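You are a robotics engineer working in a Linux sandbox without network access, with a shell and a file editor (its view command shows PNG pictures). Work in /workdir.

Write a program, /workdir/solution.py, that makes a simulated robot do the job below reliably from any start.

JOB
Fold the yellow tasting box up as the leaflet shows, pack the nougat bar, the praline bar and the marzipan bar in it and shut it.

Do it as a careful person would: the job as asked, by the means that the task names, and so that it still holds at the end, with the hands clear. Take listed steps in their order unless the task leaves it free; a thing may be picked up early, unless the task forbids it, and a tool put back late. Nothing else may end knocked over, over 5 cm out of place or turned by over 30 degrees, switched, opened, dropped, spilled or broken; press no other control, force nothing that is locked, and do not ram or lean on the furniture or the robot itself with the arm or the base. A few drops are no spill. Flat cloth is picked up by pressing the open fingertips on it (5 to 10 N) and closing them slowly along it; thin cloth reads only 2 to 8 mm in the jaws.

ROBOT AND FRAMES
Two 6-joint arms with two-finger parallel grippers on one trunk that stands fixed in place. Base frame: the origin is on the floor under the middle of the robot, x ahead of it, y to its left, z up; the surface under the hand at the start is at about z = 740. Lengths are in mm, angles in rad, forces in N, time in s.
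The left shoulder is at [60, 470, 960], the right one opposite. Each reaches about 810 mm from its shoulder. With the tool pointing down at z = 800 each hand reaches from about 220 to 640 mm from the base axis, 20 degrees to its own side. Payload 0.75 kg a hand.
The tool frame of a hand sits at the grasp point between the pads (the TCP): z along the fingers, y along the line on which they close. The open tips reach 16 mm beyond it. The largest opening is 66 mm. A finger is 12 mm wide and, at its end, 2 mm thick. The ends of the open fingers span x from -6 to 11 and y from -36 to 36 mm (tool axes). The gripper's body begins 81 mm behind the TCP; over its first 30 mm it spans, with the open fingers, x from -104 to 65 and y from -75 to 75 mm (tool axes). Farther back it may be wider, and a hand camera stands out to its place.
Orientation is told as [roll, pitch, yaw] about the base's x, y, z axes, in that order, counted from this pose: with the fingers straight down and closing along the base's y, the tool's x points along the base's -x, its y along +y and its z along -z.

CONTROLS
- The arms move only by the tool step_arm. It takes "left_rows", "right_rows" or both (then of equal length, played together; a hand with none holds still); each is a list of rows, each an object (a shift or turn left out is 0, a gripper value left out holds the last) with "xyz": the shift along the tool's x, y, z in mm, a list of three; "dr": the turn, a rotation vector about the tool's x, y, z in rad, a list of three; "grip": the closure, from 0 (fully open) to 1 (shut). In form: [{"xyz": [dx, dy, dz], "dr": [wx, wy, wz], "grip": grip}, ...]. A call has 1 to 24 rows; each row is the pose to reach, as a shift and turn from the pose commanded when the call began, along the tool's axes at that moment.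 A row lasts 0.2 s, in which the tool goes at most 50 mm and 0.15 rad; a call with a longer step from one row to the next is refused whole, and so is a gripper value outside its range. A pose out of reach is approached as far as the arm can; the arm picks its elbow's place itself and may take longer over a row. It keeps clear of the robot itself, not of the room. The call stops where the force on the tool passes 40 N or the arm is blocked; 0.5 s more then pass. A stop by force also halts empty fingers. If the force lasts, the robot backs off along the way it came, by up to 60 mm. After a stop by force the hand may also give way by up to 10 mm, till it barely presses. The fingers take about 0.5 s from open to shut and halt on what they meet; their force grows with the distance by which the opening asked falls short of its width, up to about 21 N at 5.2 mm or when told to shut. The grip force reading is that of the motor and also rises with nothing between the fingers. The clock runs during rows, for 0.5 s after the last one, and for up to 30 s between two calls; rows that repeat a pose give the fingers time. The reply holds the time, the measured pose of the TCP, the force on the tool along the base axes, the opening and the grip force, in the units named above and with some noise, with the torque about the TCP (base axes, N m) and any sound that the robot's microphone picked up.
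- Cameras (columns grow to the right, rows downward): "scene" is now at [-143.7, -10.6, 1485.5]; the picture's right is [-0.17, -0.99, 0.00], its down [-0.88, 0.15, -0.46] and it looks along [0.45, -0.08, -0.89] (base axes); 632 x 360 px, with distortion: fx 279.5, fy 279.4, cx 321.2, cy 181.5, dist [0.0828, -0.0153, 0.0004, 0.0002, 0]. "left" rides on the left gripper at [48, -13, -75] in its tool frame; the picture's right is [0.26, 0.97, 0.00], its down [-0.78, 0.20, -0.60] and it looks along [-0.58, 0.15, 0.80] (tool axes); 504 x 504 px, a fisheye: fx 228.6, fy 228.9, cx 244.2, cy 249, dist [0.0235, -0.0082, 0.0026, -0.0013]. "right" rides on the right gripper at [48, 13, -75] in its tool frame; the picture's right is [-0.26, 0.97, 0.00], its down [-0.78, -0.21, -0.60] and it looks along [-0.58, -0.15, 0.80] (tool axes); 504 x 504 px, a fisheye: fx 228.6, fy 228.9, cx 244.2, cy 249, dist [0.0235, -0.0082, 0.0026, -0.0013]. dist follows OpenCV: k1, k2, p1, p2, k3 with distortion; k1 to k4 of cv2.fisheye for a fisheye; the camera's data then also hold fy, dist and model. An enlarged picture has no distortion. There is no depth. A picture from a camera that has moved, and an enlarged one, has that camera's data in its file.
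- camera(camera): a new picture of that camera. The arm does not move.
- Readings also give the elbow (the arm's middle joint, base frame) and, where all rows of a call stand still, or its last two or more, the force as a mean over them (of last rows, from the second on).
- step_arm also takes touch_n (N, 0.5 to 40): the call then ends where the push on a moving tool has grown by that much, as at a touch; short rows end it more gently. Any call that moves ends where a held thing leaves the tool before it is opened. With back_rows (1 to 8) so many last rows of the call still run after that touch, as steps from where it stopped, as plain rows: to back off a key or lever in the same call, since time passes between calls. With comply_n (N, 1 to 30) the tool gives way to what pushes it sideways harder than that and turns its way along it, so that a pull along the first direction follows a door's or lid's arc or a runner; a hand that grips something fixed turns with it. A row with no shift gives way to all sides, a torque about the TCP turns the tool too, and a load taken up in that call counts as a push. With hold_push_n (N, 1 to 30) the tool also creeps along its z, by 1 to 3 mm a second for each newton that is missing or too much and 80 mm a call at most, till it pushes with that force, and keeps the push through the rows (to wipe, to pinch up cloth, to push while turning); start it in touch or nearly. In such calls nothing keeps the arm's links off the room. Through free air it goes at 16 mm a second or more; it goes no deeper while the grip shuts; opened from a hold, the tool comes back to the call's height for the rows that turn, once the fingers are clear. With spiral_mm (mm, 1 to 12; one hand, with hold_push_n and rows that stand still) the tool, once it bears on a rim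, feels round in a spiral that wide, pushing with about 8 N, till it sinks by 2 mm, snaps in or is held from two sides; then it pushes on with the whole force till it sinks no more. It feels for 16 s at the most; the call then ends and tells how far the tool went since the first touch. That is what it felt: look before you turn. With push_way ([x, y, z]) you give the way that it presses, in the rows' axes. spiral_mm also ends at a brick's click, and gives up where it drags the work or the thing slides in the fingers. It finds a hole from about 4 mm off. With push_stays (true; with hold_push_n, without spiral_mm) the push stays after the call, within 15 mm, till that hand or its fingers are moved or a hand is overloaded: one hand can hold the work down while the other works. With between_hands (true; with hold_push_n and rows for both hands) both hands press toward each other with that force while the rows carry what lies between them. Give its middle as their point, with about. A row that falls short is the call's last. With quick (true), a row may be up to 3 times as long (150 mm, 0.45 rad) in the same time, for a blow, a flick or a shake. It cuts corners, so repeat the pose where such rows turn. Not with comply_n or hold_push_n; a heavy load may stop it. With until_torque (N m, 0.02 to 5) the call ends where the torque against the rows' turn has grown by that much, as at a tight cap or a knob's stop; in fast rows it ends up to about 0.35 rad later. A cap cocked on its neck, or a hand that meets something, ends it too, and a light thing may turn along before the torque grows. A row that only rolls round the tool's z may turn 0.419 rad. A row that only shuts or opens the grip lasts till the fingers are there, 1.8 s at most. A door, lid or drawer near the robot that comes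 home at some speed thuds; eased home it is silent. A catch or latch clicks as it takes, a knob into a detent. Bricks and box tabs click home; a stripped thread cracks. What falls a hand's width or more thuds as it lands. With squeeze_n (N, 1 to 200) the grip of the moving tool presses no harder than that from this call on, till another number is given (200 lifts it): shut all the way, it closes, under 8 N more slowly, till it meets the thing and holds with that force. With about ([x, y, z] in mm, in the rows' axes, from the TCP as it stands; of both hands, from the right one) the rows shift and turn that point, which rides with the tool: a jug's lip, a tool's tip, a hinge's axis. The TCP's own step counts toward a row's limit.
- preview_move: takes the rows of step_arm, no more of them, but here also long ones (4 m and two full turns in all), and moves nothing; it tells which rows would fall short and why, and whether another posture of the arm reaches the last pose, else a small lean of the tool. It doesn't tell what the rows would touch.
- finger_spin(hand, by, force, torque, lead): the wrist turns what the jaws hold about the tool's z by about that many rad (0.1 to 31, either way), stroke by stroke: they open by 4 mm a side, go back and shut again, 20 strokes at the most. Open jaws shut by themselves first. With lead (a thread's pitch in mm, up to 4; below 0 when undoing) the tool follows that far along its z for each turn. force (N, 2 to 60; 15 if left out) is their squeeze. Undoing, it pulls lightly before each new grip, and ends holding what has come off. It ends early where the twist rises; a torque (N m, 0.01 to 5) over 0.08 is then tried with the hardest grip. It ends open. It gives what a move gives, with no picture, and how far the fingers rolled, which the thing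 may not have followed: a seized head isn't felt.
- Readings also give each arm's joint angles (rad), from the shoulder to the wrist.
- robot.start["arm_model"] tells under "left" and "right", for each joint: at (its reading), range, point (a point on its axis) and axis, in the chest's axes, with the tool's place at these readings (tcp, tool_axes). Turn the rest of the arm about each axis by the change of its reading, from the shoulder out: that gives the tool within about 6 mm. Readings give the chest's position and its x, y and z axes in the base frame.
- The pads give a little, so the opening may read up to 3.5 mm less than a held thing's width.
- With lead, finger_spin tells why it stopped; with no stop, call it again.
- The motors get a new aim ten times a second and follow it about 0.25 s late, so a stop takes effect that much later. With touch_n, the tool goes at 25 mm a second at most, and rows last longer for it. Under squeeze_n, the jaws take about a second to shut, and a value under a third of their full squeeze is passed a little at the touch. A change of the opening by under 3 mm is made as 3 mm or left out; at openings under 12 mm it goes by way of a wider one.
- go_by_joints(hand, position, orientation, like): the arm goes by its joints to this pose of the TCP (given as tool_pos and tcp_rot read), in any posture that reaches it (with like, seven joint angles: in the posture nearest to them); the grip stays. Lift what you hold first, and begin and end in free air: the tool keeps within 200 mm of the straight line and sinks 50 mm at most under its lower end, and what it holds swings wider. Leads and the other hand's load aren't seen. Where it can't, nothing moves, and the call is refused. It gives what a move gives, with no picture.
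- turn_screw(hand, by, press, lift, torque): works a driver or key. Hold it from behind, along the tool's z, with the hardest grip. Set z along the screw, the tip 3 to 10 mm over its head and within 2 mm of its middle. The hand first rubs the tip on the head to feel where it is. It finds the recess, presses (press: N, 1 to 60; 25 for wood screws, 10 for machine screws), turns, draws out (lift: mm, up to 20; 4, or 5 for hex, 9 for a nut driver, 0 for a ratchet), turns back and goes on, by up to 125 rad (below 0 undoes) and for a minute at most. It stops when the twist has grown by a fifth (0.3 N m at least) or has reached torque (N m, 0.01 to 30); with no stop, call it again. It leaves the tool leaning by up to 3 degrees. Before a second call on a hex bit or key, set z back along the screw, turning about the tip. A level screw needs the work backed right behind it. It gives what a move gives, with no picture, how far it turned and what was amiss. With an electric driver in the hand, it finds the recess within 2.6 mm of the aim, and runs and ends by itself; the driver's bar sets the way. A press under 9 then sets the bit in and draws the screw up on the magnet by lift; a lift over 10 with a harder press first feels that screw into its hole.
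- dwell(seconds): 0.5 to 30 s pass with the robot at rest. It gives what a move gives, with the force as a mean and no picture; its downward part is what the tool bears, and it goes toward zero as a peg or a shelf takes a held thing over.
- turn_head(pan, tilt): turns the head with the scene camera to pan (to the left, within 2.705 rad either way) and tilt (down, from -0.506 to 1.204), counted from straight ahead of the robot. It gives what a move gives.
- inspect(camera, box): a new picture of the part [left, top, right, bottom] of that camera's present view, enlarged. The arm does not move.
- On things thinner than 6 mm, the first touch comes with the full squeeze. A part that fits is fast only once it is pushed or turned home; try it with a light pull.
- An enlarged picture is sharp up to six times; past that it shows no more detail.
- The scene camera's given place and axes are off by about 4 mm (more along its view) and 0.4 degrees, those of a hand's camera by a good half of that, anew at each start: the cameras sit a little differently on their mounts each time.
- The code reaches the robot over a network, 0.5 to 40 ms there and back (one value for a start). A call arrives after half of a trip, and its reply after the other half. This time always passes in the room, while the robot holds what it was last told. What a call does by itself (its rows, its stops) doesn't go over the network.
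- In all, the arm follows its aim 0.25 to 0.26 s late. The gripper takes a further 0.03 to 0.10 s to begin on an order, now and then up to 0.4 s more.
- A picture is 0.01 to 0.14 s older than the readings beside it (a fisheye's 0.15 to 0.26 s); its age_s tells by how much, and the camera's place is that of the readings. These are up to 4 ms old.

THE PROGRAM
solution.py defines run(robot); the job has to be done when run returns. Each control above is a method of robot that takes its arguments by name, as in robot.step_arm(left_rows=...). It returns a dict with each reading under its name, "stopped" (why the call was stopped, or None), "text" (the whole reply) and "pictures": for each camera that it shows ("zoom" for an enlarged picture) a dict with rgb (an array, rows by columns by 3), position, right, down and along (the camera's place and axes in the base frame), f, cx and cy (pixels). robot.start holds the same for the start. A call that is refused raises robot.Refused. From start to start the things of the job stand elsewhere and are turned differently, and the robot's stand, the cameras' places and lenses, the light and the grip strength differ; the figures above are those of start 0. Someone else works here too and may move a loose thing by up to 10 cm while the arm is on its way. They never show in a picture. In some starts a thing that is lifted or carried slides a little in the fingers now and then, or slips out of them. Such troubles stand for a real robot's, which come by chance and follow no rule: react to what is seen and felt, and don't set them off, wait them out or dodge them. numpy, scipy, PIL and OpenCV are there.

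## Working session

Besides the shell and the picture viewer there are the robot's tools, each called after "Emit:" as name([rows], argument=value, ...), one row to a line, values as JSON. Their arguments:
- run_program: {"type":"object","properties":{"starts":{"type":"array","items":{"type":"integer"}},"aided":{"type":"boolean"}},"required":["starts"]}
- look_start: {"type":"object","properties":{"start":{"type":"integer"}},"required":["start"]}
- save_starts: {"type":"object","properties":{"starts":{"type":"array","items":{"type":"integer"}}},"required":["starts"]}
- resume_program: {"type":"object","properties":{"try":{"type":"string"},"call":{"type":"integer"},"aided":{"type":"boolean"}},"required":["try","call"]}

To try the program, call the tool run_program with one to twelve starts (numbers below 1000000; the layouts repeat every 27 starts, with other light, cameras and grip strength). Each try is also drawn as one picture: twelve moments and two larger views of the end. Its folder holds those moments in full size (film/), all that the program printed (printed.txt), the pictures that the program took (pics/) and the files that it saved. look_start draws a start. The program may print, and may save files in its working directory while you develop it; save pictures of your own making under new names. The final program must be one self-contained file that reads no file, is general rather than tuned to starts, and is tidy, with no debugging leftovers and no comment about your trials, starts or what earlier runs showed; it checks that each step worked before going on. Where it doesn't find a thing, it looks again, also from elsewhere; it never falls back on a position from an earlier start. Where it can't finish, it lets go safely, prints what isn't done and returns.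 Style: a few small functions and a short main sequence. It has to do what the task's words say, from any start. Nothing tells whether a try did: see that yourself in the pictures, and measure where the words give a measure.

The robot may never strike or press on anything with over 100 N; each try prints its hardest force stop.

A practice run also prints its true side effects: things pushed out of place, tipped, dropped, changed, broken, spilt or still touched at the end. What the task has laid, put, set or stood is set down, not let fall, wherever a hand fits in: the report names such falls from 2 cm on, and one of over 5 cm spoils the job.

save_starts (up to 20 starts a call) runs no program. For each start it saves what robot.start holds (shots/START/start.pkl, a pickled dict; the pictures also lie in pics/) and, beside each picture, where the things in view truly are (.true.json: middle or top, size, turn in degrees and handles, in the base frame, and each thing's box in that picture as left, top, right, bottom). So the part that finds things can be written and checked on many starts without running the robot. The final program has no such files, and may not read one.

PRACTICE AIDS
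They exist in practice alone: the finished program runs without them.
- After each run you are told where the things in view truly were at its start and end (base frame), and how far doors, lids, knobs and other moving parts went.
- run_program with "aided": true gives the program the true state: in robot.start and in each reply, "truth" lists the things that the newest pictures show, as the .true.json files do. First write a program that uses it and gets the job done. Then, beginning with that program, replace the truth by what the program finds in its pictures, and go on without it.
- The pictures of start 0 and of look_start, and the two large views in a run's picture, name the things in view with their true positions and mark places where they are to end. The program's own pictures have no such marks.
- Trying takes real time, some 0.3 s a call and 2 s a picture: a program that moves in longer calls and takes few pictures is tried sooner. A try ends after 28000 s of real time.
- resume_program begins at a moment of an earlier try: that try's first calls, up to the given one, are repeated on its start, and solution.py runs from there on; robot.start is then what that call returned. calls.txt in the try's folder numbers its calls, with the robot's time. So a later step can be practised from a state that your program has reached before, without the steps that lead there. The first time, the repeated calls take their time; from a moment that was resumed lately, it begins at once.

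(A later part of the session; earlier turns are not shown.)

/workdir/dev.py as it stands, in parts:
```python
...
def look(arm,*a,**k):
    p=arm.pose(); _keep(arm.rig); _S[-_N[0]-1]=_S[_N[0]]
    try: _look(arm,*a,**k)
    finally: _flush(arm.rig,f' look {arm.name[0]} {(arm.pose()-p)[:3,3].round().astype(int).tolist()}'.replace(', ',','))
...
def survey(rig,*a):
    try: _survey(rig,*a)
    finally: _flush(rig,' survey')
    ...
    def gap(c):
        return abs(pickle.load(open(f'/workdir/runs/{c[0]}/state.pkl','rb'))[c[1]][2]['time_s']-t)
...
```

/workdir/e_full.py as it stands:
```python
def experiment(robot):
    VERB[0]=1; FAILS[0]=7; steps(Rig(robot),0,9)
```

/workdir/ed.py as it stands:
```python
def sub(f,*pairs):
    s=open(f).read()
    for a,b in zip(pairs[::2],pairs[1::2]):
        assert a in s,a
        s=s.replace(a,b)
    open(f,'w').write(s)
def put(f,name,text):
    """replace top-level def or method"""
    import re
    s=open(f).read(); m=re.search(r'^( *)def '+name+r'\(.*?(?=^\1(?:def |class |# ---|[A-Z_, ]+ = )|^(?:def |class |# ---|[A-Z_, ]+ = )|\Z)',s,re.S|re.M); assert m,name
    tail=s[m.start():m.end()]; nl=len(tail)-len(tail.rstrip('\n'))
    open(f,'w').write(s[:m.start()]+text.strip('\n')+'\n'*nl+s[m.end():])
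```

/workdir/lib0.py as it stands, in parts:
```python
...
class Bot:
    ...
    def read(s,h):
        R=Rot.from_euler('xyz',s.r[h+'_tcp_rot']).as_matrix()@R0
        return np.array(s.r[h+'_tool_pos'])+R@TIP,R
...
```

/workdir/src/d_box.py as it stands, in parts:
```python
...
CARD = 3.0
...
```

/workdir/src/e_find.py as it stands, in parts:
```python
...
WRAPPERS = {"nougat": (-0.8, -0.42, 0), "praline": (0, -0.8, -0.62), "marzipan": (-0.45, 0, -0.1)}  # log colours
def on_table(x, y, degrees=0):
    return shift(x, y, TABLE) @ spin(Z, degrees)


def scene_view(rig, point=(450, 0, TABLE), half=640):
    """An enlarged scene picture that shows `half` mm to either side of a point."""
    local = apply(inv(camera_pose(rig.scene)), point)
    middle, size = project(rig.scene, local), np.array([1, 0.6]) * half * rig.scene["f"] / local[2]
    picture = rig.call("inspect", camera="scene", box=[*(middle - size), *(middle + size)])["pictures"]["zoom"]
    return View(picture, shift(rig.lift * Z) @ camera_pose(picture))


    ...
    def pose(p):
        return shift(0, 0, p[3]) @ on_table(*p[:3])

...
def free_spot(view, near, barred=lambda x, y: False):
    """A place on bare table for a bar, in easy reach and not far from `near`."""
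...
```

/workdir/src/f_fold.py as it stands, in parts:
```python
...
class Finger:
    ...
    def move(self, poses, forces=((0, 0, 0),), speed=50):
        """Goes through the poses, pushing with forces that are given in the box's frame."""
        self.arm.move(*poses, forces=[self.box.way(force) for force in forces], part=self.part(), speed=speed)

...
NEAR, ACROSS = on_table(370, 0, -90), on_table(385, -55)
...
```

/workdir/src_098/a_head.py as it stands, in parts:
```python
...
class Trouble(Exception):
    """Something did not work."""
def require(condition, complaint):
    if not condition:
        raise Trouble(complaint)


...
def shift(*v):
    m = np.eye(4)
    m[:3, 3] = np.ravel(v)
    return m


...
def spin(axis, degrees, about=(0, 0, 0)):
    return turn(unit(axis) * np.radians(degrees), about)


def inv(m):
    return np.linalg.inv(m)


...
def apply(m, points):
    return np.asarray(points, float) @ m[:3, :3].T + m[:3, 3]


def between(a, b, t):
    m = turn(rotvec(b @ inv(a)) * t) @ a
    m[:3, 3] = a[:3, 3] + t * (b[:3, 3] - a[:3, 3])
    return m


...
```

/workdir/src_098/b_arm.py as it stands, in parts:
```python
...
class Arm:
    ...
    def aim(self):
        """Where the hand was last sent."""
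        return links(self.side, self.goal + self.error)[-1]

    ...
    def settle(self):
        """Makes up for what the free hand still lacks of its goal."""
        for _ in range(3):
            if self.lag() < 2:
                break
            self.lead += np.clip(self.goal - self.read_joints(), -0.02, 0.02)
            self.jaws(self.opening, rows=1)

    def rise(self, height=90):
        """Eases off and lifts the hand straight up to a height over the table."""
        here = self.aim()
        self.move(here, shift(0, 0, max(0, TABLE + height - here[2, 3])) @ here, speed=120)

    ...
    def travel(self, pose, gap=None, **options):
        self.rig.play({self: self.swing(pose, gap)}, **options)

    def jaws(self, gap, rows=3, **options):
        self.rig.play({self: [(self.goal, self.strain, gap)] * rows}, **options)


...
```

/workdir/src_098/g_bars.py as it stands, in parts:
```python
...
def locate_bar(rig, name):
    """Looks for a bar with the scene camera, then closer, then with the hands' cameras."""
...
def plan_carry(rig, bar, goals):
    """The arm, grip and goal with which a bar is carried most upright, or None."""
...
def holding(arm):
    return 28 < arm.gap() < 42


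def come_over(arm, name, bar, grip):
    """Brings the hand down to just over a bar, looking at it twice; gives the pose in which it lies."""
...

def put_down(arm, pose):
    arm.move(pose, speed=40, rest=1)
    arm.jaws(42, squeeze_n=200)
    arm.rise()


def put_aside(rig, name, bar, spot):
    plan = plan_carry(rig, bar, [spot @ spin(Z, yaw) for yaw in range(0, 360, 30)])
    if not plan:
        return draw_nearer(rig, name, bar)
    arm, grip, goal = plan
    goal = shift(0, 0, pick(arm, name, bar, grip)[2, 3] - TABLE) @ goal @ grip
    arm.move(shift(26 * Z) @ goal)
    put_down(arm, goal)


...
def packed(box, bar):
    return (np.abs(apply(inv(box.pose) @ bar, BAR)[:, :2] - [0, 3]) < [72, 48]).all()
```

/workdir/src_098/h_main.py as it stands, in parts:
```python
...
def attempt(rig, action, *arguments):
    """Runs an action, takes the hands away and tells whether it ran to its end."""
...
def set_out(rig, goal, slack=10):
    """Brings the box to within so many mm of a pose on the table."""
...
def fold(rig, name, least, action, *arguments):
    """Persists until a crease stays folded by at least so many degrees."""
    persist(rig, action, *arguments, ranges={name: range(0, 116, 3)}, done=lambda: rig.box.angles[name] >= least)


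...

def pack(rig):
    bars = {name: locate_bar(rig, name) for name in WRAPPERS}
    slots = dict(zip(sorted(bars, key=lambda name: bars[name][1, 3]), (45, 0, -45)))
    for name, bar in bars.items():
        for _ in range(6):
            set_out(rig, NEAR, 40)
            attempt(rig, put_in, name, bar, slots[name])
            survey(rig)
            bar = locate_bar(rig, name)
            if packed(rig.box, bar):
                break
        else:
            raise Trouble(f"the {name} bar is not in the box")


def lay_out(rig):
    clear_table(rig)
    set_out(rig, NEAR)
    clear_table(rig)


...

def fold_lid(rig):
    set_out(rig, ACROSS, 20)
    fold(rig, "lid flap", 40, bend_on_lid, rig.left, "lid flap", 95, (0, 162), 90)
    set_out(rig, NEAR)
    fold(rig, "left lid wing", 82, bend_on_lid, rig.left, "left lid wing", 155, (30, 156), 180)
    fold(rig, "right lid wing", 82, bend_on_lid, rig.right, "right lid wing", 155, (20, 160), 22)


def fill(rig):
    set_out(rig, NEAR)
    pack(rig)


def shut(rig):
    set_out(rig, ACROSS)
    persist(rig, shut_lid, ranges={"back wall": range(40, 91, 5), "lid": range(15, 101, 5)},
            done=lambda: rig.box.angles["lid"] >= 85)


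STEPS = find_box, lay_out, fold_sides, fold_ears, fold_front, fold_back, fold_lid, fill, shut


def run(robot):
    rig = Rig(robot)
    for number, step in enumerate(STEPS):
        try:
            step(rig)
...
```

```bash
cd /workdir && python3 - <<'EOF'
from ed import *
put('src/h_main.py','fold_lid','''
def fold_lid(rig):
    set_out(rig, ACROSS, 20)
    fold(rig, "lid flap", 40, bend_on_lid, rig.left, "lid flap", 95, (0, 162), 90)
    for arm, slack, spot, heading in (rig.left, 10, (30, 156), 165), (rig.right, 20, (14, 156), 28):
        set_out(rig, shift(-8 * X) @ NEAR, slack)
        fold(rig, arm.name + " lid wing", 82, bend_on_lid, arm, arm.name + " lid wing", 155, spot, heading)
''')
s=open('src/h_main.py').read()
a=s.index('def pack(rig):'); b=s.index('def lay_out'); s=s[:a]+'''def make_room(rig, bar):
    """Keeps the box in reach and far enough from a bar that lies beside it for a finger to get between."""
    x, y, _ = apply(inv(rig.box.pose), bar[:3, 3])
    if 75 < abs(x) < 122 and abs(y) < 100:
        set_out(rig, on_table(NEAR[0, 3], bar[1, 3] + 145 * np.sign(x), -90))
    else:
        set_out(rig, rig.place, 30)


'''+s[b:]; open('src/h_main.py','w').write(s)
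put('src/h_main.py','fill','''
def fill(rig):
    """Goes on till each bar has been set down in the box and is seen to lie there."""
    bars, placed = {name: locate_bar(rig, name) for name in WRAPPERS}, set()
    slots = dict(zip(sorted(bars, key=lambda name: bars[name][1, 3]), (45, 0, -45)))
    for number in range(18):
        waiting = [name for name in slots if not packed(rig.box, bars[name]) or name not in placed and number < 9]
        if not waiting:
            return
        name = waiting[0]
        make_room(rig, bars[name])
        if attempt(rig, put_in, name, bars[name], slots[name]):
            placed.add(name)
            rig.place = NEAR
        survey(rig)
        bars = {name: locate_bar(rig, name) for name in WRAPPERS}
    raise Trouble("not all bars are in the box")
''')
put('src/g_bars.py','pick','''
def pick(arm, name, bar, grip, gap=56):
    """Takes a bar gently and lifts it a little; gives the pose in which it lay."""
    arm.travel(shift(75 * Z) @ bar @ grip, 66)
    bar = come_over(arm, name, bar, grip)
    arm.move(shift(14 * Z) @ bar @ grip, bar @ grip, speed=50, gaps=gap)
    arm.settle()
    arm.jaws(0, rows=8, squeeze_n=5)
    require(holding(arm), f"the {name} bar is not in the hand")
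    arm.move(shift(26 * Z) @ bar @ grip, speed=50)
    return bar
''')
put('src/g_bars.py','put_down','''
def put_down(arm, pose):
    arm.move(pose, speed=40, rest=1)
    held = holding(arm)
    arm.jaws(42, squeeze_n=200)
    arm.rise()
    require(held, "the bar has slipped out")
''')
put('src/g_bars.py','put_in','''
def lift_over(arm, beside, place):
    """Carries the bar low to the box's side, looks at the box and takes the bar over the wall."""
    box = arm.rig.box
    arm.move(box.pose @ shift(23 * Z) @ beside, rest=1)
    height = arm.pose()[2, 3]
    try:
        look(arm)
        require(holding(arm), "the bar has slipped out")
    except Trouble:
        put_down(arm, shift(-26 * Z) @ arm.aim())
        raise
    high = box.pose @ shift((47 + max(0, arm.pose()[2, 3] - height)) * Z)
    arm.move(high @ beside)
    arm.settle()
    arm.move(high @ place)


def put_in(rig, name, bar, slot):
    """Sets a bar into its place in the box; a far one is first brought nearer."""
    box = rig.box
    plan = plan_carry(rig, bar, [box.pose @ shift(slot, 3, CARD) @ spin(Z, yaw) for yaw in (0, 180)])
    if not plan:
        near = apply(box.pose, [170 * np.sign(slot or -bar[1, 3]), 0, 0])
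        return put_aside(rig, name, bar, free_spot(scene_view(rig), near))
    arm, grip, goal = plan
    place, inside = inv(box.pose) @ goal @ grip, packed(box, bar)
    pick(arm, name, bar, grip, 45 if inside else 56)
    if not inside:
        lift_over(arm, shift(135 * arm.side - slot, 0, 0) @ place, place)
    arm.move(box.pose @ shift(22 * Z) @ place)
    arm.settle()
    put_down(arm, box.pose @ place)
''')
EOF
cat mock.py | head -70; grep -h " bar nougat" runs/098_start{4,7,8}/log.txt | tail -8
```

```text
"""kinematic smoke test of solution.py: python3 mock.py [start]"""
import sys,os,pickle,copy,inspect,json,types
os.makedirs('/tmp/mock',exist_ok=True); src=open('/workdir/solution.py').read(); os.chdir('/tmp/mock')
exec(compile(src,'solution.py','exec'))
k=sys.argv[1] if len(sys.argv)>1 else '2'
RES=dict(fold_side=lambda l:{l['name']:82},pry_front=lambda l:{'wall top':20},start_back=lambda l:{'back wall':18},bend_on_lid=lambda l:{l['name']:l['top']*.58})
POSES=[]
class Mock:
    class Refused(Exception): pass
    def __init__(s):
        s.start=pickle.load(open(f'/workdir/shots/{k}/start.pkl','rb')); s.r={a:b for a,b in s.start.items() if a!='pictures'}; s.r['text']=''
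        s.cmd={}; s.mount={}; s.held=None; s.thick={}
        for n in 'left','right':
            s.cmd[n]=s.tcp(n); s.mount[n]=inv(s.cmd[n])@camera_pose(s.start['pictures'][n]); sd=1 if n=='right' else -1
            s.cmd[n]=links(sd,solve(sd,s.cmd[n]@shift(TIP))+FRICTION.mean(0))[-1]@shift(-TIP)
        T=json.load(open(f'/workdir/shots/{k}/pics/000_scene.true.json')); T=T['things'] if isinstance(T,dict) else T
        s.bars={'nougat':on_table(412,-315,-68),'praline':on_table(576,-235,72),'marzipan':on_table(358,284,-5)}
        for t in T:
            if t['name']=='yellow tasting box': s.box=Box(on_table(*t['centre'][:2],t['yaw']))
            if t['name'].endswith('bar'): s.bars[t['name'].split()[0]]=on_table(*t['centre'][:2],t['yaw'])
        s.scene=dict(s.start['pictures']['scene'],position=np.array([-130.8,0,1498.9]),right=-Y,down=np.array([-.7843,0,-.6204]),along=np.array([.6204,0,-.7843]))
    def tcp(s,n):
        m=shift(s.r[n+'_tool_pos']); m[:3,:3]=Rotation.from_euler('xyz',s.r[n+'_tcp_rot']).as_matrix()*[-1,1,-1]; return m
    def stack(s): return {f.function:f.frame.f_locals for f in inspect.stack(0)}
    def go(s,n,m):
        s.cmd[n]=m; sd=1 if n=='right' else -1; m=links(sd,solve(sd,m@shift(TIP))-FRICTION.mean(0))[-1]; st=s.stack()
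        if 'play' in st: a=getattr(st['play']['self'],n); m=links(sd,a.goal)[-1]
        m=m@shift(-TIP); s.r[n+'_tool_pos']=m[:3,3].tolist(); s.r[n+'_tcp_rot']=Rotation.from_matrix(m[:3,:3]*[-1,1,-1]).as_euler('xyz').tolist()
    def step_arm(s,**kw):
        st=s.stack(); json.dumps(kw)
        for n in 'left','right':
            if n+'_rows' in kw:
                rows=kw[n+'_rows']; assert len(rows)<=24; POSES.extend((n,st['attempt']['action'].__name__ if 'attempt' in st else '',s.cmd[n]@shift(r['xyz'])@turn(r['dr'])@shift(TIP),r['grip']) for r in rows); r=rows[-1]; s.go(n,s.cmd[n]@shift(r['xyz'])@turn(r['dr'])); g=66*(1-r['grip'])
                if g>1: s.thick[n]=None
                elif s.thick.get(n) is None:
                    s.thick[n]=0 if 'approach' in st else next((v for f,v in dict(fold_ear=3,bend_inner_wall=3,roll_front=8,take_box=9,pick=35).items() if f in st),0)
                    if 'pick' in st: s.held=n,st['pick']['name'],inv(s.tcp(n))@s.bars[st['pick']['name']]
                s.r[n+'_finger_gap']=g if g>1 else s.thick[n]
                if s.held and s.held[0]==n:
                    s.bars[s.held[1]]=s.tcp(n)@s.held[2]
                    if g>1: s.held=None
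        s.r['time_s']+=.5+.2*len(rows)
        for f in RES:
            if f in st: s.later=RES[f](st[f])
        if 'rig' in st.get('attempt',{}): s.rig=st['attempt']['rig']
        return dict(s.r,pictures={},text='heard: click, click' if 'lock_front' in st and 'press' in st and 'hold' not in st else '')
    def go_by_joints(s,hand,position,orientation,like):
        m=shift(position); m[:3,:3]=Rotation.from_euler('xyz',orientation).as_matrix()*[-1,1,-1]; s.go(hand,m); return s.dwell()
    def dwell(s,**k): return dict(s.r,pictures={})
    turn_head=dwell
    def render(s,P):
        if getattr(s,'rig',None):
            s.box=copy.deepcopy(s.rig.box); s.rig=None
            if 'survey' in s.stack(): s.box.angles.update(s.__dict__.pop('later',{}))
        im=np.full(P['rgb'].shape,140,np.uint8); V=inv(camera_pose(P)); polys=[]
        for fr,(_,o) in zip(s.box.frames().values(),PANELS.values()):
            c=np.column_stack([o,np.full(len(o),1.5)]); p=apply(V@fr,np.linspace(c,np.roll(c,-1,0),8,endpoint=False,axis=1).reshape(-1,3))
            cv2.fillPoly(im,[np.int32(project(P,p)*16)],(190,160,30),cv2.LINE_8,4)
        pts,tn,ins,pn=s.box.visible_edges(P['position'])
        for a,t,i in zip(pts,tn,ins): cv2.line(im,*[tuple(int(v*16) for v in project(P,apply(V,a+(a-i)*.8+e*t))) for e in(-2,2)],(140,130,120),1,cv2.LINE_8,4)
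        for n,b in s.bars.items(): cv2.fillPoly(im,[cv2.convexHull(np.int32(project(P,apply(V@b,BAR))*16))],(150*np.exp(1.2*np.array(WRAPPERS[n]))).tolist(),cv2.LINE_8,4)
        return dict(P,rgb=im)
    def camera(s,camera):
        P=s.scene
        if camera!='scene': 
            if 'hand_view' not in s.stack():
                m=s.tcp(camera)@s.mount[camera]; return dict(text='',pictures={camera:dict(s.start['pictures'][camera],position=m[:3,3],right=m[:3,0],down=m[:3,1],along=m[:3,2])})
            m=s.tcp(camera)@(shift(TIP)@s.stack()['hand_view']['arm'].mount); P=dict(s.start['pictures'][camera],position=m[:3,3],right=m[:3,0],down=m[:3,1],along=m[:3,2])
        return dict(text='',pictures={camera:s.render(P)})
    def inspect(s,camera,box):
#451  bar nougat [ 549. -270.] nou(546,-268,750,-113) pra(638,-196,750,121) mar(324,388,750,125)
#476  bar nougat [374. -46.] nou(370,-44,753,-93) pra(638,-196,750,121) mar(324,388,750,125)
#21  bar nougat [ 574. -235.] nou(575,-227,750,-35) pra(377,-240,750,-175) mar(394,271,750,78)
#39  bar nougat [ 589. -368.] nou(591,-361,750,-53) pra(377,-240,750,-175) mar(394,271,750,78)
#105  bar nougat [ 590. -369.] nou(591,-361,750,-53) pra(485,-292,750,-174) mar(367,374,750,87)
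#323  bar nougat [ 590. -369.] nou(591,-361,750,-53) pra(485,-292,750,-174) mar(367,374,750,87)
#463  bar nougat [ 590. -369.] nou(591,-361,750,-53) pra(485,-292,750,-174) mar(367,374,750,87)
#488  bar nougat [380. -49.] nou(377,-42,753,-86) pra(485,-292,750,-174) mar(367,374,750,87)
```

```bash
cd /workdir && python3 - <<'EOF'
from ed import *
put('src/g_bars.py','holding','''
def carry(arm, pose, speed=80):
    require(28 < arm.gap() < 42, "the bar is not in the hand")
    arm.move(pose, speed=speed, rest=1)
''')
sub('src/g_bars.py','''    require(holding(arm), f"the {name} bar is not in the hand")
    arm.move(shift(26 * Z) @ bar @ grip, speed=50)
''','''    carry(arm, shift(26 * Z) @ bar @ grip, 50)
''','''    arm.move(box.pose @ shift(22 * Z) @ place)
''','''    carry(arm, box.pose @ shift(22 * Z) @ place)
''','''    arm.move(shift(26 * Z) @ goal)
''','''    carry(arm, shift(26 * Z) @ goal)
''')
put('src/g_bars.py','put_down','''
def put_down(arm, pose):
    carry(arm, pose, 40)
    arm.jaws(42, squeeze_n=200)
    arm.rise()
''')
put('src/g_bars.py','lift_over','''
def lift_over(arm, beside, place):
    """Carries the bar low to the box's side, looks at the box and takes the bar over the wall."""
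    box = arm.rig.box
    carry(arm, box.pose @ shift(23 * Z) @ beside)
    height = arm.pose()[2, 3]
    try:
        look(arm)
    except Trouble:
        put_down(arm, shift(-26 * Z) @ arm.aim())
        raise
    high = box.pose @ shift((47 + max(0, arm.pose()[2, 3] - height)) * Z)
    carry(arm, high @ beside)
    arm.settle()
    carry(arm, high @ place)
''')
put('src/h_main.py','fill','''
def fill(rig):
    """Goes on till each bar has been set down in the box and is seen to lie there."""
    bars, placed = {name: locate_bar(rig, name) for name in WRAPPERS}, {}
    slots = dict(zip(sorted(bars, key=lambda name: bars[name][1, 3]), (45, 0, -45)))
    for number in range(18):
        waiting = [name for name in slots if not (packed(rig.box, bars[name]) and (placed.get(name) or number > 9))]
        if not waiting:
            return
        name = waiting[0]
        make_room(rig, bars[name])
        placed[name] = attempt(rig, put_in, name, bars[name], slots[name])
        rig.place = NEAR if placed[name] else rig.place
        survey(rig)
        bars = {name: locate_bar(rig, name) for name in WRAPPERS}
    raise Trouble("not all bars are in the box")
''')
EOF
cp e_full.py e.py; ./mk.sh; python3 mock.py 2>&1 | tail -5 | cut -c1-300
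```

```text
#519 MARK after 8 shut t 757.100000000001 real 28
```

Emit:
run_program(starts=[27,28,29,30,32,33,36,37], aided=true)

```text
start 27: the program ran to its end; ended at 858 s after 532 calls; force stops 0; side effects: none; picture: runs/105_start27/film.png
truly, at the start (base frame, mm): yellow tasting box middle [451.0, 51.0, 741.0], turned -165.0 degrees; nougat bar middle [348.0, -268.0, 750.0], turned -109.0 degrees; yellow tasting box inside top [451.0, 49.0, 743.0], turned -165.0 degrees; praline bar middle [462.0, -299.0, 750.0], turned -160.0 degrees; marzipan bar middle [493.0, 418.0, 750.0], turned -143.0 degrees; yellow tasting box right lid wing middle [405.0, -125.0, 741.0], turned to 0.0 degrees (shut 90.0, open 0.0); yellow tasting box right back ear middle [375.0, -52.0, 741.0], turned to 0.0 degrees (shut 90.0, open 0.0); yellow tasting box lid flap middle [510.0, -167.0, 741.0], turned to 0.0 degrees (shut 90.0, open 0.0); yellow tasting box lid middle [492.0, -99.0, 741.0], turned to -0.0 degrees (shut 90.0, open 0.0); yellow tasting box back wall middle [472.0, -27.0, 741.0], turned to -0.0 degrees (shut 90.0, open 0.0); yellow tasting box right side middle [354.0, 24.0, 741.0], turned to 0.0 degrees (shut 90.0, open 0.0); yellow tasting box right front ear middle [333.0, 102.0, 741.0], turned to -0.0 degrees (shut 90.0, open 0.0); yellow tasting box left lid wing middle [580.0, -78.0, 741.0], turned to 0.0 degrees (shut 90.0, open 0.0); yellow tasting box wall top middle [424.0, 149.0, 741.0], turned to -0.0 degrees (shut 90.0, open 0.0); yellow tasting box inner wall middle [418.0, 170.0, 741.0], turned to 0.0 degrees (shut 90.0, open 0.0); yellow tasting box left back ear middle [568.0, 0.0, 741.0], turned to 0.0 degrees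 (shut 90.0, open 0.0)
truly, at the end (base frame, mm): yellow tasting box middle [390.0, -58.0, 741.0], turned 0.0 degrees; yellow tasting box inside top [390.0, -56.0, 743.0], turned 0.0 degrees; yellow tasting box wall top middle [389.0, -116.0, 779.0], turned to 84.2 degrees (shut 90.0, open 0.0); yellow tasting box front wall middle [389.0, -120.0, 760.0], turned to 89.2 degrees (shut 90.0, open 0.0); yellow tasting box inner wall middle [389.0, -112.0, 761.0], turned to 94.7 degrees (shut 90.0, open 0.0); yellow tasting box lid flap middle [389.0, -108.0, 758.0], turned to 82.1 degrees (shut 90.0, open 0.0); yellow tasting box left side middle [308.0, -57.0, 760.0], turned to 89.9 degrees (shut 90.0, open 0.0); yellow tasting box left lid wing middle [314.0, -52.0, 762.0], turned to 93.8 degrees (shut 90.0, open 0.0); yellow tasting box lid middle [390.0, -50.0, 775.0], turned to 97.0 degrees (shut 90.0, open 0.0)
truly, parts that move: yellow tasting box right lid wing turns from 90 (shut) to 0 (open) degrees: 0 at the start, 0 to 154.7 on the way, 90.2 at the end; yellow tasting box right back ear turns from 90 (shut) to 0 (open) degrees: 0 at the start, -3.3 to 147.1 on the way, 89.7 at the end; yellow tasting box lid flap turns from 90 (shut) to 0 (open) degrees: 0 at the start, 0 to 112.4 on the way, 82.1 at the end; yellow tasting box lid turns from 90 (shut) to 0 (open) degrees: -0 at the start, -0.2 to 97 on the way, 97 at the end; yellow tasting box back wall turns from 90 (shut) to 0 (open) degrees: -0 at the start, -0.1 to 90.8 on the way, 86.3 at the end; yellow tasting box right side turns from 90 (shut) to 0 (open) degrees: 0 at the start, 0 to 135.8 on the way, 89.9 at the end; yellow tasting box right front ear turns from 90 (shut) to 0 (open) degrees: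 -0 at the start, -3.3 to 150.1 on the way, 89.5 at the end; yellow tasting box left lid wing turns from 90 (shut) to 0 (open) degrees: 0 at the start, 0 to 160.5 on the way, 93.8 at the end

start 28: the program ran to its end; ended at 905 s after 547 calls; force stops 0; side effects: none; picture: runs/105_start28/film.png
truly, at the start (base frame, mm): yellow tasting box middle [389.0, 81.0, 741.0], turned 157.0 degrees; nougat bar middle [358.0, -293.0, 750.0], turned 175.0 degrees; yellow tasting box inside top [389.0, 79.0, 743.0], turned 157.0 degrees; praline bar middle [468.0, -255.0, 750.0], turned -18.0 degrees; marzipan bar middle [407.0, 327.0, 750.0], turned 24.0 degrees; yellow tasting box right front ear middle [329.0, 194.0, 741.0], turned to 0.0 degrees (shut 90.0, open 0.0); yellow tasting box right side middle [297.0, 119.0, 741.0], turned to 0.0 degrees (shut 90.0, open 0.0); yellow tasting box front wall middle [420.0, 155.0, 741.0], turned to -0.0 degrees (shut 90.0, open 0.0); yellow tasting box wall top middle [429.0, 175.0, 741.0], turned to -0.0 degrees (shut 90.0, open 0.0); yellow tasting box inner wall middle [437.0, 195.0, 741.0], turned to 0.0 degrees (shut 90.0, open 0.0); yellow tasting box right back ear middle [266.0, 46.0, 741.0], turned to 0.0 degrees (shut 90.0, open 0.0); yellow tasting box lid flap middle [302.0, -128.0, 741.0], turned to 0.0 degrees (shut 90.0, open 0.0); yellow tasting box back wall middle [358.0, 7.0, 741.0], turned to -0.0 degrees (shut 90.0, open 0.0); yellow tasting box lid middle [329.0, -63.0, 741.0], turned to -0.0 degrees (shut 90.0, open 0.0); yellow tasting box right lid wing middle [245.0, -30.0, 741.0], turned to 0.0 degrees (shut 90.0, open 0.0); yellow tasting box left front ear middle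 [513.0, 116.0, 741.0], turned to 0.0 degrees (shut 90.0, open 0.0)
truly, at the end (base frame, mm): yellow tasting box middle [380.0, -56.0, 741.0], turned 3.0 degrees; yellow tasting box inside top [380.0, -54.0, 743.0], turned 3.0 degrees; yellow tasting box wall top middle [383.0, -114.0, 779.0], turned to 80.6 degrees (shut 90.0, open 0.0); yellow tasting box front wall middle [383.0, -117.0, 760.0], turned to 89.3 degrees (shut 90.0, open 0.0); yellow tasting box inner wall middle [383.0, -110.0, 761.0], turned to 98.1 degrees (shut 90.0, open 0.0); yellow tasting box lid flap middle [382.0, -106.0, 759.0], turned to 86.0 degrees (shut 90.0, open 0.0); yellow tasting box left side middle [298.0, -59.0, 760.0], turned to 89.3 degrees (shut 90.0, open 0.0); yellow tasting box left lid wing middle [304.0, -55.0, 763.0], turned to 92.8 degrees (shut 90.0, open 0.0); yellow tasting box lid middle [380.0, -50.0, 776.0], turned to 93.9 degrees (shut 90.0, open 0.0); yellow tasting box right lid wing middle [456.0, -48.0, 763.0], turned to 94.2 degrees (shut 90.0, open 0.0); yellow tasting box right side middle [462.0, -52.0, 760.0], turned to 89.3 degrees (shut 90.0, open 0.0)
truly, parts that move: yellow tasting box right front ear turns from 90 (shut) to 0 (open) degrees: 0 at the start, -8.6 to 147.7 on the way, 89.5 at the end; yellow tasting box right side turns from 90 (shut) to 0 (open) degrees: 0 at the start, -0.1 to 138 on the way, 89.3 at the end; yellow tasting box front wall turns from 90 (shut) to 0 (open) degrees: -0 at the start, -0.1 to 90.8 on the way, 89.3 at the end; yellow tasting box wall top turns from 90 (shut) to 0 (open) degrees: -0 at the start, -0 to 82.8 on the way, 80.6 at the end; yellow tasting box inner wall turns from 90 (shut) to 0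 (open) degrees: 0 at the start, 0 to 133.8 on the way, 98.1 at the end; yellow tasting box right back ear turns from 90 (shut) to 0 (open) degrees: 0 at the start, -8.6 to 151 on the way, 89.4 at the end; yellow tasting box lid flap turns from 90 (shut) to 0 (open) degrees: 0 at the start, 0 to 115.9 on the way, 86 at the end; yellow tasting box back wall turns from 90 (shut) to 0 (open) degrees: -0 at the start, -0.9 to 90.7 on the way, 88.6 at the end

start 29: the program ran to its end; ended at 892 s after 551 calls; force stops 0; side effects: none; picture: runs/105_start29/film.png
truly, at the start (base frame, mm): yellow tasting box middle [435.0, 21.0, 741.0], turned -26.0 degrees; nougat bar middle [412.0, -315.0, 750.0], turned -68.0 degrees; yellow tasting box inside top [436.0, 23.0, 743.0], turned -26.0 degrees; praline bar middle [576.0, -255.0, 750.0], turned 72.0 degrees; marzipan bar middle [358.0, 284.0, 750.0], turned -5.0 degrees; yellow tasting box left side middle [345.0, 65.0, 741.0], turned to 0.0 degrees (shut 90.0, open 0.0); yellow tasting box left back ear middle [380.0, 136.0, 741.0], turned to 0.0 degrees (shut 90.0, open 0.0); yellow tasting box left front ear middle [310.0, -8.0, 741.0], turned to 0.0 degrees (shut 90.0, open 0.0); yellow tasting box inner wall middle [381.0, -90.0, 741.0], turned to 0.0 degrees (shut 90.0, open 0.0); yellow tasting box left lid wing middle [423.0, 203.0, 741.0], turned to 0.0 degrees (shut 90.0, open 0.0); yellow tasting box wall top middle [391.0, -71.0, 741.0], turned to -0.0 degrees (shut 90.0, open 0.0); yellow tasting box right front ear middle [490.0, -95.0, 741.0], turned to -0.0 degrees (shut 90.0, open 0.0); yellow tasting box back wall middle [470.0, 94.0, 741.0], turned to -0.0 degrees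 (shut 90.0, open 0.0); yellow tasting box front wall middle [400.0, -51.0, 741.0], turned to -0.0 degrees (shut 90.0, open 0.0); yellow tasting box lid middle [503.0, 161.0, 741.0], turned to -0.0 degrees (shut 90.0, open 0.0); yellow tasting box right side middle [526.0, -22.0, 741.0], turned to 0.0 degrees (shut 90.0, open 0.0)
truly, at the end (base frame, mm): yellow tasting box middle [382.0, -54.0, 741.0], turned 0.0 degrees; yellow tasting box inside top [382.0, -52.0, 743.0], turned 0.0 degrees; yellow tasting box wall top middle [382.0, -112.0, 779.0], turned to 88.1 degrees (shut 90.0, open 0.0); yellow tasting box front wall middle [381.0, -116.0, 760.0], turned to 89.1 degrees (shut 90.0, open 0.0); yellow tasting box inner wall middle [382.0, -108.0, 761.0], turned to 90.8 degrees (shut 90.0, open 0.0); yellow tasting box lid flap middle [382.0, -104.0, 762.0], turned to 84.1 degrees (shut 90.0, open 0.0); yellow tasting box left side middle [300.0, -53.0, 760.0], turned to 89.2 degrees (shut 90.0, open 0.0); yellow tasting box left lid wing middle [305.0, -48.0, 764.0], turned to 91.6 degrees (shut 90.0, open 0.0); yellow tasting box lid middle [382.0, -46.0, 778.0], turned to 94.9 degrees (shut 90.0, open 0.0)
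truly, parts that move: yellow tasting box left side turns from 90 (shut) to 0 (open) degrees: 0 at the start, -0.1 to 136.2 on the way, 89.2 at the end; yellow tasting box left back ear turns from 90 (shut) to 0 (open) degrees: 0 at the start, -4.1 to 148.7 on the way, 89.1 at the end; yellow tasting box left front ear turns from 90 (shut) to 0 (open) degrees: 0 at the start, -4.1 to 152.8 on the way, 89.4 at the end; yellow tasting box inner wall turns from 90 (shut) to 0 (open) degrees: 0 at the start, 0 to 125.1 on the way, 90.8 at the end; yellow tasting box left lid wing turns from 90 (shut) to 0 (open) degrees: 0 at the start, -0.1 to 157.6 on the way, 91.6 at the end; yellow tasting box wall top turns from 90 (shut) to 0 (open) degrees: -0 at the start, -0 to 90.1 on the way, 88.1 at the end; yellow tasting box right front ear turns from 90 (shut) to 0 (open) degrees: -0 at the start, -12.5 to 148.9 on the way, 89.4 at the end; yellow tasting box back wall turns from 90 (shut) to 0 (open) degrees: -0 at the start, -0.2 to 90.7 on the way, 86 at the end

start 30: the program ran to its end; ended at 881 s after 554 calls; force stops 0; side effects: none; picture: runs/105_start30/film.png
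truly, at the start (base frame, mm): yellow tasting box middle [481.0, -64.0, 741.0], turned 8.0 degrees; nougat bar middle [436.0, -302.0, 750.0], turned -175.0 degrees; yellow tasting box inside top [481.0, -62.0, 743.0], turned 8.0 degrees; praline bar middle [579.0, -334.0, 750.0], turned 95.0 degrees; marzipan bar middle [396.0, 315.0, 750.0], turned -136.0 degrees; yellow tasting box left lid wing middle [369.0, 80.0, 741.0], turned to 0.0 degrees (shut 90.0, open 0.0); yellow tasting box left back ear middle [371.0, 1.0, 741.0], turned to 0.0 degrees (shut 90.0, open 0.0); yellow tasting box lid middle [459.0, 90.0, 741.0], turned to -0.0 degrees (shut 90.0, open 0.0); yellow tasting box lid flap middle [449.0, 160.0, 741.0], turned to 0.0 degrees (shut 90.0, open 0.0); yellow tasting box back wall middle [470.0, 16.0, 741.0], turned to -0.0 degrees (shut 90.0, open 0.0); yellow tasting box left front ear middle [394.0, -158.0, 741.0], turned to 0.0 degrees (shut 90.0, open 0.0); yellow tasting box left side middle [382.0, -78.0, 741.0], turned to 0.0 degrees (shut 90.0, open 0.0); yellow tasting box inner wall middle [499.0, -186.0, 741.0], turned to 0.0 degrees (shut 90.0, open 0.0); yellow tasting box wall top middle [496.0, -165.0, 741.0], turned to -0.0 degrees (shut 90.0, open 0.0); yellow tasting box right lid wing middle [548.0, 106.0, 741.0], turned to 0.0 degrees (shut 90.0, open 0.0); yellow tasting box front wall middle [493.0, -143.0, 741.0], turned to -0.0 degrees (shut 90.0, open 0.0)
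truly, at the end (base frame, mm): yellow tasting box middle [380.0, -54.0, 741.0], turned 2.0 degrees; yellow tasting box inside top [380.0, -52.0, 743.0], turned 2.0 degrees; yellow tasting box wall top middle [382.0, -112.0, 779.0], turned to 87.2 degrees (shut 90.0, open 0.0); yellow tasting box front wall middle [382.0, -115.0, 760.0], turned to 89.1 degrees (shut 90.0, open 0.0); yellow tasting box inner wall middle [382.0, -108.0, 761.0], turned to 91.7 degrees (shut 90.0, open 0.0); yellow tasting box lid flap middle [382.0, -104.0, 758.0], turned to 82.1 degrees (shut 90.0, open 0.0); yellow tasting box left side middle [299.0, -56.0, 760.0], turned to 89.8 degrees (shut 90.0, open 0.0); yellow tasting box left lid wing middle [304.0, -50.0, 762.0], turned to 95.1 degrees (shut 90.0, open 0.0); yellow tasting box lid middle [380.0, -46.0, 775.0], turned to 96.9 degrees (shut 90.0, open 0.0)
truly, parts that move: yellow tasting box left lid wing turns from 90 (shut) to 0 (open) degrees: 0 at the start, -0.1 to 163.6 on the way, 95.1 at the end; yellow tasting box left back ear turns from 90 (shut) to 0 (open) degrees: 0 at the start, -10.2 to 150.2 on the way, 89.5 at the end; yellow tasting box lid turns from 90 (shut) to 0 (open) degrees: -0 at the start, -0.1 to 97 on the way, 96.9 at the end; yellow tasting box lid flap turns from 90 (shut) to 0 (open) degrees: 0 at the start, 0 to 112.6 on the way, 82.1 at the end; yellow tasting box back wall turns from 90 (shut) to 0 (open) degrees: -0 at the start, -0.3 to 90.8 on the way, 86.4 at the end; yellow tasting box left front ear turns from 90 (shut) to 0 (open) degrees: 0 at the start, -10.2 to 153 on the way, 89.4 at the end; yellow tasting box left side turns from 90 (shut) to 0 (open) degrees: 0 at the start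, -0.1 to 139 on the way, 89.8 at the end; yellow tasting box inner wall turns from 90 (shut) to 0 (open) degrees: 0 at the start, 0 to 132.3 on the way, 91.7 at the end

start 32: the program ran to its end; ended at 925 s after 593 calls; force stops 2, the hardest at 40 N; side effects: none; picture: runs/105_start32/film.png
truly, at the start (base frame, mm): yellow tasting box middle [354.0, -98.0, 741.0], turned 24.0 degrees; nougat bar middle [424.0, -410.0, 750.0], turned -77.0 degrees; yellow tasting box inside top [354.0, -97.0, 743.0], turned 24.0 degrees; praline bar middle [564.0, -249.0, 750.0], turned 142.0 degrees; marzipan bar middle [345.0, 330.0, 750.0], turned -23.0 degrees; yellow tasting box right lid wing middle [372.0, 83.0, 741.0], turned to 0.0 degrees (shut 90.0, open 0.0); yellow tasting box lid middle [291.0, 43.0, 741.0], turned to -0.0 degrees (shut 90.0, open 0.0); yellow tasting box right back ear middle [413.0, 15.0, 741.0], turned to 0.0 degrees (shut 90.0, open 0.0); yellow tasting box lid flap middle [262.0, 108.0, 741.0], turned to 0.0 degrees (shut 90.0, open 0.0); yellow tasting box back wall middle [322.0, -25.0, 741.0], turned to -0.0 degrees (shut 90.0, open 0.0); yellow tasting box left front ear middle [296.0, -213.0, 741.0], turned to 0.0 degrees (shut 90.0, open 0.0); yellow tasting box left lid wing middle [207.0, 9.0, 741.0], turned to 0.0 degrees (shut 90.0, open 0.0); yellow tasting box inner wall middle [405.0, -211.0, 741.0], turned to 0.0 degrees (shut 90.0, open 0.0); yellow tasting box wall top middle [396.0, -192.0, 741.0], turned to -0.0 degrees (shut 90.0, open 0.0); yellow tasting box front wall middle [387.0, -172.0, 741.0], turned to -0.0 degrees (shut 90.0, open 0.0); yellow tasting box right side middle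 [446.0, -57.0, 741.0], turned to 0.0 degrees (shut 90.0, open 0.0)
truly, at the end (base frame, mm): yellow tasting box middle [380.0, -57.0, 741.0], turned 2.0 degrees; yellow tasting box inside top [380.0, -55.0, 743.0], turned 2.0 degrees; yellow tasting box wall top middle [382.0, -115.0, 779.0], turned to 88.4 degrees (shut 90.0, open 0.0); yellow tasting box front wall middle [382.0, -119.0, 760.0], turned to 89.1 degrees (shut 90.0, open 0.0); yellow tasting box inner wall middle [382.0, -112.0, 761.0], turned to 90.5 degrees (shut 90.0, open 0.0); yellow tasting box lid flap middle [381.0, -107.0, 761.0], turned to 83.5 degrees (shut 90.0, open 0.0); yellow tasting box left side middle [298.0, -59.0, 760.0], turned to 89.4 degrees (shut 90.0, open 0.0); yellow tasting box left lid wing middle [303.0, -54.0, 763.0], turned to 89.5 degrees (shut 90.0, open 0.0); yellow tasting box lid middle [380.0, -49.0, 777.0], turned to 95.6 degrees (shut 90.0, open 0.0)
truly, parts that move: yellow tasting box right lid wing turns from 90 (shut) to 0 (open) degrees: 0 at the start, 0 to 163.3 on the way, 94.6 at the end; yellow tasting box lid turns from 90 (shut) to 0 (open) degrees: -0 at the start, -0.1 to 95.6 on the way, 95.6 at the end; yellow tasting box right back ear turns from 90 (shut) to 0 (open) degrees: 0 at the start, -7.9 to 148.8 on the way, 89.2 at the end; yellow tasting box lid flap turns from 90 (shut) to 0 (open) degrees: 0 at the start, 0 to 116.7 on the way, 83.5 at the end; yellow tasting box back wall turns from 90 (shut) to 0 (open) degrees: -0 at the start, -0.8 to 90.7 on the way, 86.1 at the end; yellow tasting box left front ear turns from 90 (shut) to 0 (open) degrees: 0 at the start, -9.7 to 148 on the way, 89.4 at the end; yellow tasting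 box left lid wing turns from 90 (shut) to 0 (open) degrees: 0 at the start, 0 to 153.3 on the way, 89.5 at the end; yellow tasting box inner wall turns from 90 (shut) to 0 (open) degrees: 0 at the start, 0 to 131.6 on the way, 90.5 at the end

start 33: the program ran to its end; ended at 915 s after 572 calls; force stops 0; side effects: none; picture: runs/105_start33/film.png
truly, at the start (base frame, mm): yellow tasting box middle [438.0, -33.0, 741.0], turned 10.0 degrees; nougat bar middle [528.0, -225.0, 750.0], turned 128.0 degrees; yellow tasting box inside top [438.0, -31.0, 743.0], turned 10.0 degrees; praline bar middle [471.0, -372.0, 750.0], turned -108.0 degrees; marzipan bar middle [472.0, 383.0, 750.0], turned 103.0 degrees; yellow tasting box left front ear middle [353.0, -129.0, 741.0], turned to 0.0 degrees (shut 90.0, open 0.0); yellow tasting box inner wall middle [459.0, -155.0, 741.0], turned to 0.0 degrees (shut 90.0, open 0.0); yellow tasting box wall top middle [455.0, -133.0, 741.0], turned to -0.0 degrees (shut 90.0, open 0.0); yellow tasting box front wall middle [452.0, -112.0, 741.0], turned to -0.0 degrees (shut 90.0, open 0.0); yellow tasting box left side middle [339.0, -50.0, 741.0], turned to 0.0 degrees (shut 90.0, open 0.0); yellow tasting box left lid wing middle [322.0, 107.0, 741.0], turned to 0.0 degrees (shut 90.0, open 0.0); yellow tasting box right front ear middle [550.0, -96.0, 741.0], turned to -0.0 degrees (shut 90.0, open 0.0); yellow tasting box left back ear middle [326.0, 29.0, 741.0], turned to 0.0 degrees (shut 90.0, open 0.0); yellow tasting box lid middle [412.0, 120.0, 741.0], turned to -0.0 degrees (shut 90.0, open 0.0); yellow tasting box lid flap middle [400.0, 190.0, 741.0], turned to 0.0 degrees (shut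 90.0, open 0.0); yellow tasting box back wall middle [424.0, 46.0, 741.0], turned to -0.0 degrees (shut 90.0, open 0.0)
truly, at the end (base frame, mm): yellow tasting box middle [390.0, -56.0, 741.0], turned 0.0 degrees; yellow tasting box inside top [390.0, -54.0, 743.0], turned 0.0 degrees; yellow tasting box wall top middle [391.0, -114.0, 779.0], turned to 88.4 degrees (shut 90.0, open 0.0); yellow tasting box front wall middle [391.0, -117.0, 760.0], turned to 89.1 degrees (shut 90.0, open 0.0); yellow tasting box inner wall middle [391.0, -110.0, 761.0], turned to 90.5 degrees (shut 90.0, open 0.0); yellow tasting box lid flap middle [391.0, -106.0, 758.0], turned to 82.4 degrees (shut 90.0, open 0.0); yellow tasting box left side middle [309.0, -56.0, 760.0], turned to 89.7 degrees (shut 90.0, open 0.0); yellow tasting box left lid wing middle [314.0, -50.0, 762.0], turned to 92.4 degrees (shut 90.0, open 0.0); yellow tasting box lid middle [390.0, -48.0, 776.0], turned to 96.6 degrees (shut 90.0, open 0.0)
truly, parts that move: yellow tasting box left front ear turns from 90 (shut) to 0 (open) degrees: 0 at the start, -1.9 to 153.5 on the way, 89.4 at the end; yellow tasting box inner wall turns from 90 (shut) to 0 (open) degrees: 0 at the start, 0 to 129 on the way, 90.5 at the end; yellow tasting box wall top turns from 90 (shut) to 0 (open) degrees: -0 at the start, -0 to 90.3 on the way, 88.4 at the end; yellow tasting box front wall turns from 90 (shut) to 0 (open) degrees: -0 at the start, -0.5 to 90.8 on the way, 89.1 at the end; yellow tasting box left side turns from 90 (shut) to 0 (open) degrees: 0 at the start, -0.1 to 135.2 on the way, 89.7 at the end; yellow tasting box left lid wing turns from 90 (shut) to 0 (open) degrees: 0 at the start, -0.1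 to 158.4 on the way, 92.4 at the end; yellow tasting box right front ear turns from 90 (shut) to 0 (open) degrees: -0 at the start, -9.9 to 148.1 on the way, 89.4 at the end; yellow tasting box left back ear turns from 90 (shut) to 0 (open) degrees: 0 at the start, -1.9 to 145.2 on the way, 89.3 at the end

start 36: the program ran to its end; ended at 789 s after 522 calls; force stops 1, the hardest at 44 N; side effects: none; picture: runs/105_start36/film.png
truly, at the start (base frame, mm): yellow tasting box middle [389.0, -120.0, 741.0], turned -88.0 degrees; nougat bar middle [434.0, -333.0, 750.0], turned 38.0 degrees; yellow tasting box inside top [391.0, -120.0, 743.0], turned -88.0 degrees; praline bar middle [618.0, -309.0, 750.0], turned 114.0 degrees; marzipan bar middle [544.0, 343.0, 750.0], turned -80.0 degrees; yellow tasting box left side middle [386.0, -20.0, 741.0], turned to 0.0 degrees (shut 90.0, open 0.0); yellow tasting box left front ear middle [305.0, -23.0, 741.0], turned to 0.0 degrees (shut 90.0, open 0.0); yellow tasting box left back ear middle [465.0, -17.0, 741.0], turned to 0.0 degrees (shut 90.0, open 0.0); yellow tasting box right side middle [393.0, -220.0, 741.0], turned to 0.0 degrees (shut 90.0, open 0.0); yellow tasting box right front ear middle [312.0, -222.0, 741.0], turned to 0.0 degrees (shut 90.0, open 0.0); yellow tasting box right back ear middle [472.0, -217.0, 741.0], turned to 0.0 degrees (shut 90.0, open 0.0); yellow tasting box front wall middle [309.0, -123.0, 741.0], turned to -0.0 degrees (shut 90.0, open 0.0); yellow tasting box wall top middle [287.0, -123.0, 741.0], turned to -0.0 degrees (shut 90.0, open 0.0); yellow tasting box inner wall middle [266.0, -124.0, 741.0], turned to -0.0 degrees (shut 90.0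, open 0.0); yellow tasting box left lid wing middle [544.0, -24.0, 741.0], turned to 0.0 degrees (shut 90.0, open 0.0); yellow tasting box back wall middle [470.0, -117.0, 741.0], turned to -0.0 degrees (shut 90.0, open 0.0)
truly, at the end (base frame, mm): yellow tasting box middle [379.0, -9.0, 741.0], turned -90.0 degrees; nougat bar middle [434.0, -333.0, 750.0], turned 38.0 degrees; yellow tasting box inside top [381.0, -9.0, 743.0], turned -90.0 degrees; praline bar middle [618.0, -309.0, 750.0], turned 114.0 degrees; marzipan bar middle [544.0, 343.0, 750.0], turned -80.0 degrees; yellow tasting box right side middle [379.0, -91.0, 760.0], turned to 88.8 degrees (shut 90.0, open 0.0); yellow tasting box left side middle [380.0, 73.0, 760.0], turned to 88.8 degrees (shut 90.0, open 0.0); yellow tasting box right lid wing middle [512.0, -85.0, 807.0], turned to 96.5 degrees (shut 90.0, open 0.0); yellow tasting box right back ear middle [440.0, -70.0, 760.0], turned to 82.0 degrees (shut 90.0, open 0.0); yellow tasting box left lid wing middle [512.0, 67.0, 807.0], turned to 93.7 degrees (shut 90.0, open 0.0); yellow tasting box left back ear middle [441.0, 52.0, 760.0], turned to 82.0 degrees (shut 90.0, open 0.0)
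truly, parts that move: yellow tasting box left side turns from 90 (shut) to 0 (open) degrees: 0 at the start, -0.1 to 142 on the way, 88.8 at the end; yellow tasting box left front ear turns from 90 (shut) to 0 (open) degrees: 0 at the start, -17.7 to 148.7 on the way, 89.4 at the end; yellow tasting box left back ear turns from 90 (shut) to 0 (open) degrees: 0 at the start, -17.6 to 145.1 on the way, 82 at the end; yellow tasting box right side turns from 90 (shut) to 0 (open) degrees: 0 at the start, -0.1 to 137.6 on the way, 88.8 at the end; yellow tasting box right front ear turns from 90 (shut) to 0 (open) degrees: 0 at the start, -7.4 to 147.9 on the way, 89.4 at the end; yellow tasting box right back ear turns from 90 (shut) to 0 (open) degrees: 0 at the start, -7.3 to 144.9 on the way, 82 at the end; yellow tasting box front wall turns from 90 (shut) to 0 (open) degrees: -0 at the start, -0.8 to 92.3 on the way, 89.2 at the end; yellow tasting box wall top turns from 90 (shut) to 0 (open) degrees: -0 at the start, -0 to 89.7 on the way, 80.9 at the end

start 37: the program ran to its end; ended at 912 s after 588 calls; force stops 0; side effects: none; picture: runs/105_start37/film.png
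truly, at the start (base frame, mm): yellow tasting box middle [416.0, -53.0, 741.0], turned -10.0 degrees; nougat bar middle [519.0, -245.0, 750.0], turned 122.0 degrees; yellow tasting box inside top [416.0, -52.0, 743.0], turned -10.0 degrees; praline bar middle [359.0, -249.0, 750.0], turned -62.0 degrees; marzipan bar middle [400.0, 366.0, 750.0], turned -51.0 degrees; yellow tasting box inner wall middle [395.0, -175.0, 741.0], turned to 0.0 degrees (shut 90.0, open 0.0); yellow tasting box wall top middle [399.0, -154.0, 741.0], turned to -0.0 degrees (shut 90.0, open 0.0); yellow tasting box front wall middle [402.0, -132.0, 741.0], turned to -0.0 degrees (shut 90.0, open 0.0); yellow tasting box left lid wing middle [353.0, 117.0, 741.0], turned to 0.0 degrees (shut 90.0, open 0.0); yellow tasting box right front ear middle [501.0, -150.0, 741.0], turned to 0.0 degrees (shut 90.0, open 0.0); yellow tasting box left back ear middle [331.0, 42.0, 741.0], turned to 0.0 degrees (shut 90.0, open 0.0); yellow tasting box left front ear middle [304.0, -116.0, 741.0], turned to 0.0 degrees (shut 90.0, open 0.0); yellow tasting box lid middle [442.0, 100.0, 741.0], turned to -0.0 degrees (shut 90.0, open 0.0); yellow tasting box lid flap middle [454.0, 169.0, 741.0], turned to 0.0 degrees (shut 90.0, open 0.0); yellow tasting box back wall middle [429.0, 26.0, 741.0], turned to -0.0 degrees (shut 90.0, open 0.0); yellow tasting box left side middle [317.0, -37.0, 741.0], turned to 0.0 degrees (shut 90.0, open 0.0)
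truly, at the end (base frame, mm): yellow tasting box middle [389.0, -45.0, 741.0], turned 0.0 degrees; yellow tasting box inside top [389.0, -43.0, 743.0], turned 0.0 degrees; yellow tasting box wall top middle [389.0, -104.0, 778.0], turned to 92.7 degrees (shut 90.0, open 0.0); yellow tasting box front wall middle [389.0, -107.0, 760.0], turned to 89.2 degrees (shut 90.0, open 0.0); yellow tasting box inner wall middle [389.0, -100.0, 760.0], turned to 86.2 degrees (shut 90.0, open 0.0); yellow tasting box lid flap middle [389.0, -95.0, 758.0], turned to 82.1 degrees (shut 90.0, open 0.0); yellow tasting box left side middle [308.0, -45.0, 760.0], turned to 89.8 degrees (shut 90.0, open 0.0); yellow tasting box left lid wing middle [313.0, -39.0, 762.0], turned to 95.3 degrees (shut 90.0, open 0.0); yellow tasting box lid middle [389.0, -38.0, 775.0], turned to 97.0 degrees (shut 90.0, open 0.0)
truly, parts that move: yellow tasting box inner wall turns from 90 (shut) to 0 (open) degrees: 0 at the start, 0 to 139.2 on the way, 86.2 at the end; yellow tasting box wall top turns from 90 (shut) to 0 (open) degrees: -0 at the start, -0 to 94.7 on the way, 92.7 at the end; yellow tasting box front wall turns from 90 (shut) to 0 (open) degrees: -0 at the start, -0.1 to 91.7 on the way, 89.2 at the end; yellow tasting box left lid wing turns from 90 (shut) to 0 (open) degrees: 0 at the start, 0 to 163.6 on the way, 95.3 at the end; yellow tasting box right front ear turns from 90 (shut) to 0 (open) degrees: 0 at the start, -11.2 to 148 on the way, 89.5 at the end; yellow tasting box left back ear turns from 90 (shut) to 0 (open) degrees: 0 at the start, -10.1 to 145.3 on the way, 89.2 at the end; yellow tasting box left front ear turns from 90 (shut) to 0 (open) degrees: 0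 at the start, -10.2 to 150.9 on the way, 89.5 at the end; yellow tasting box lid turns from 90 (shut) to 0 (open) degrees: -0 at the start, -0 to 97 on the way, 97 at the end
```

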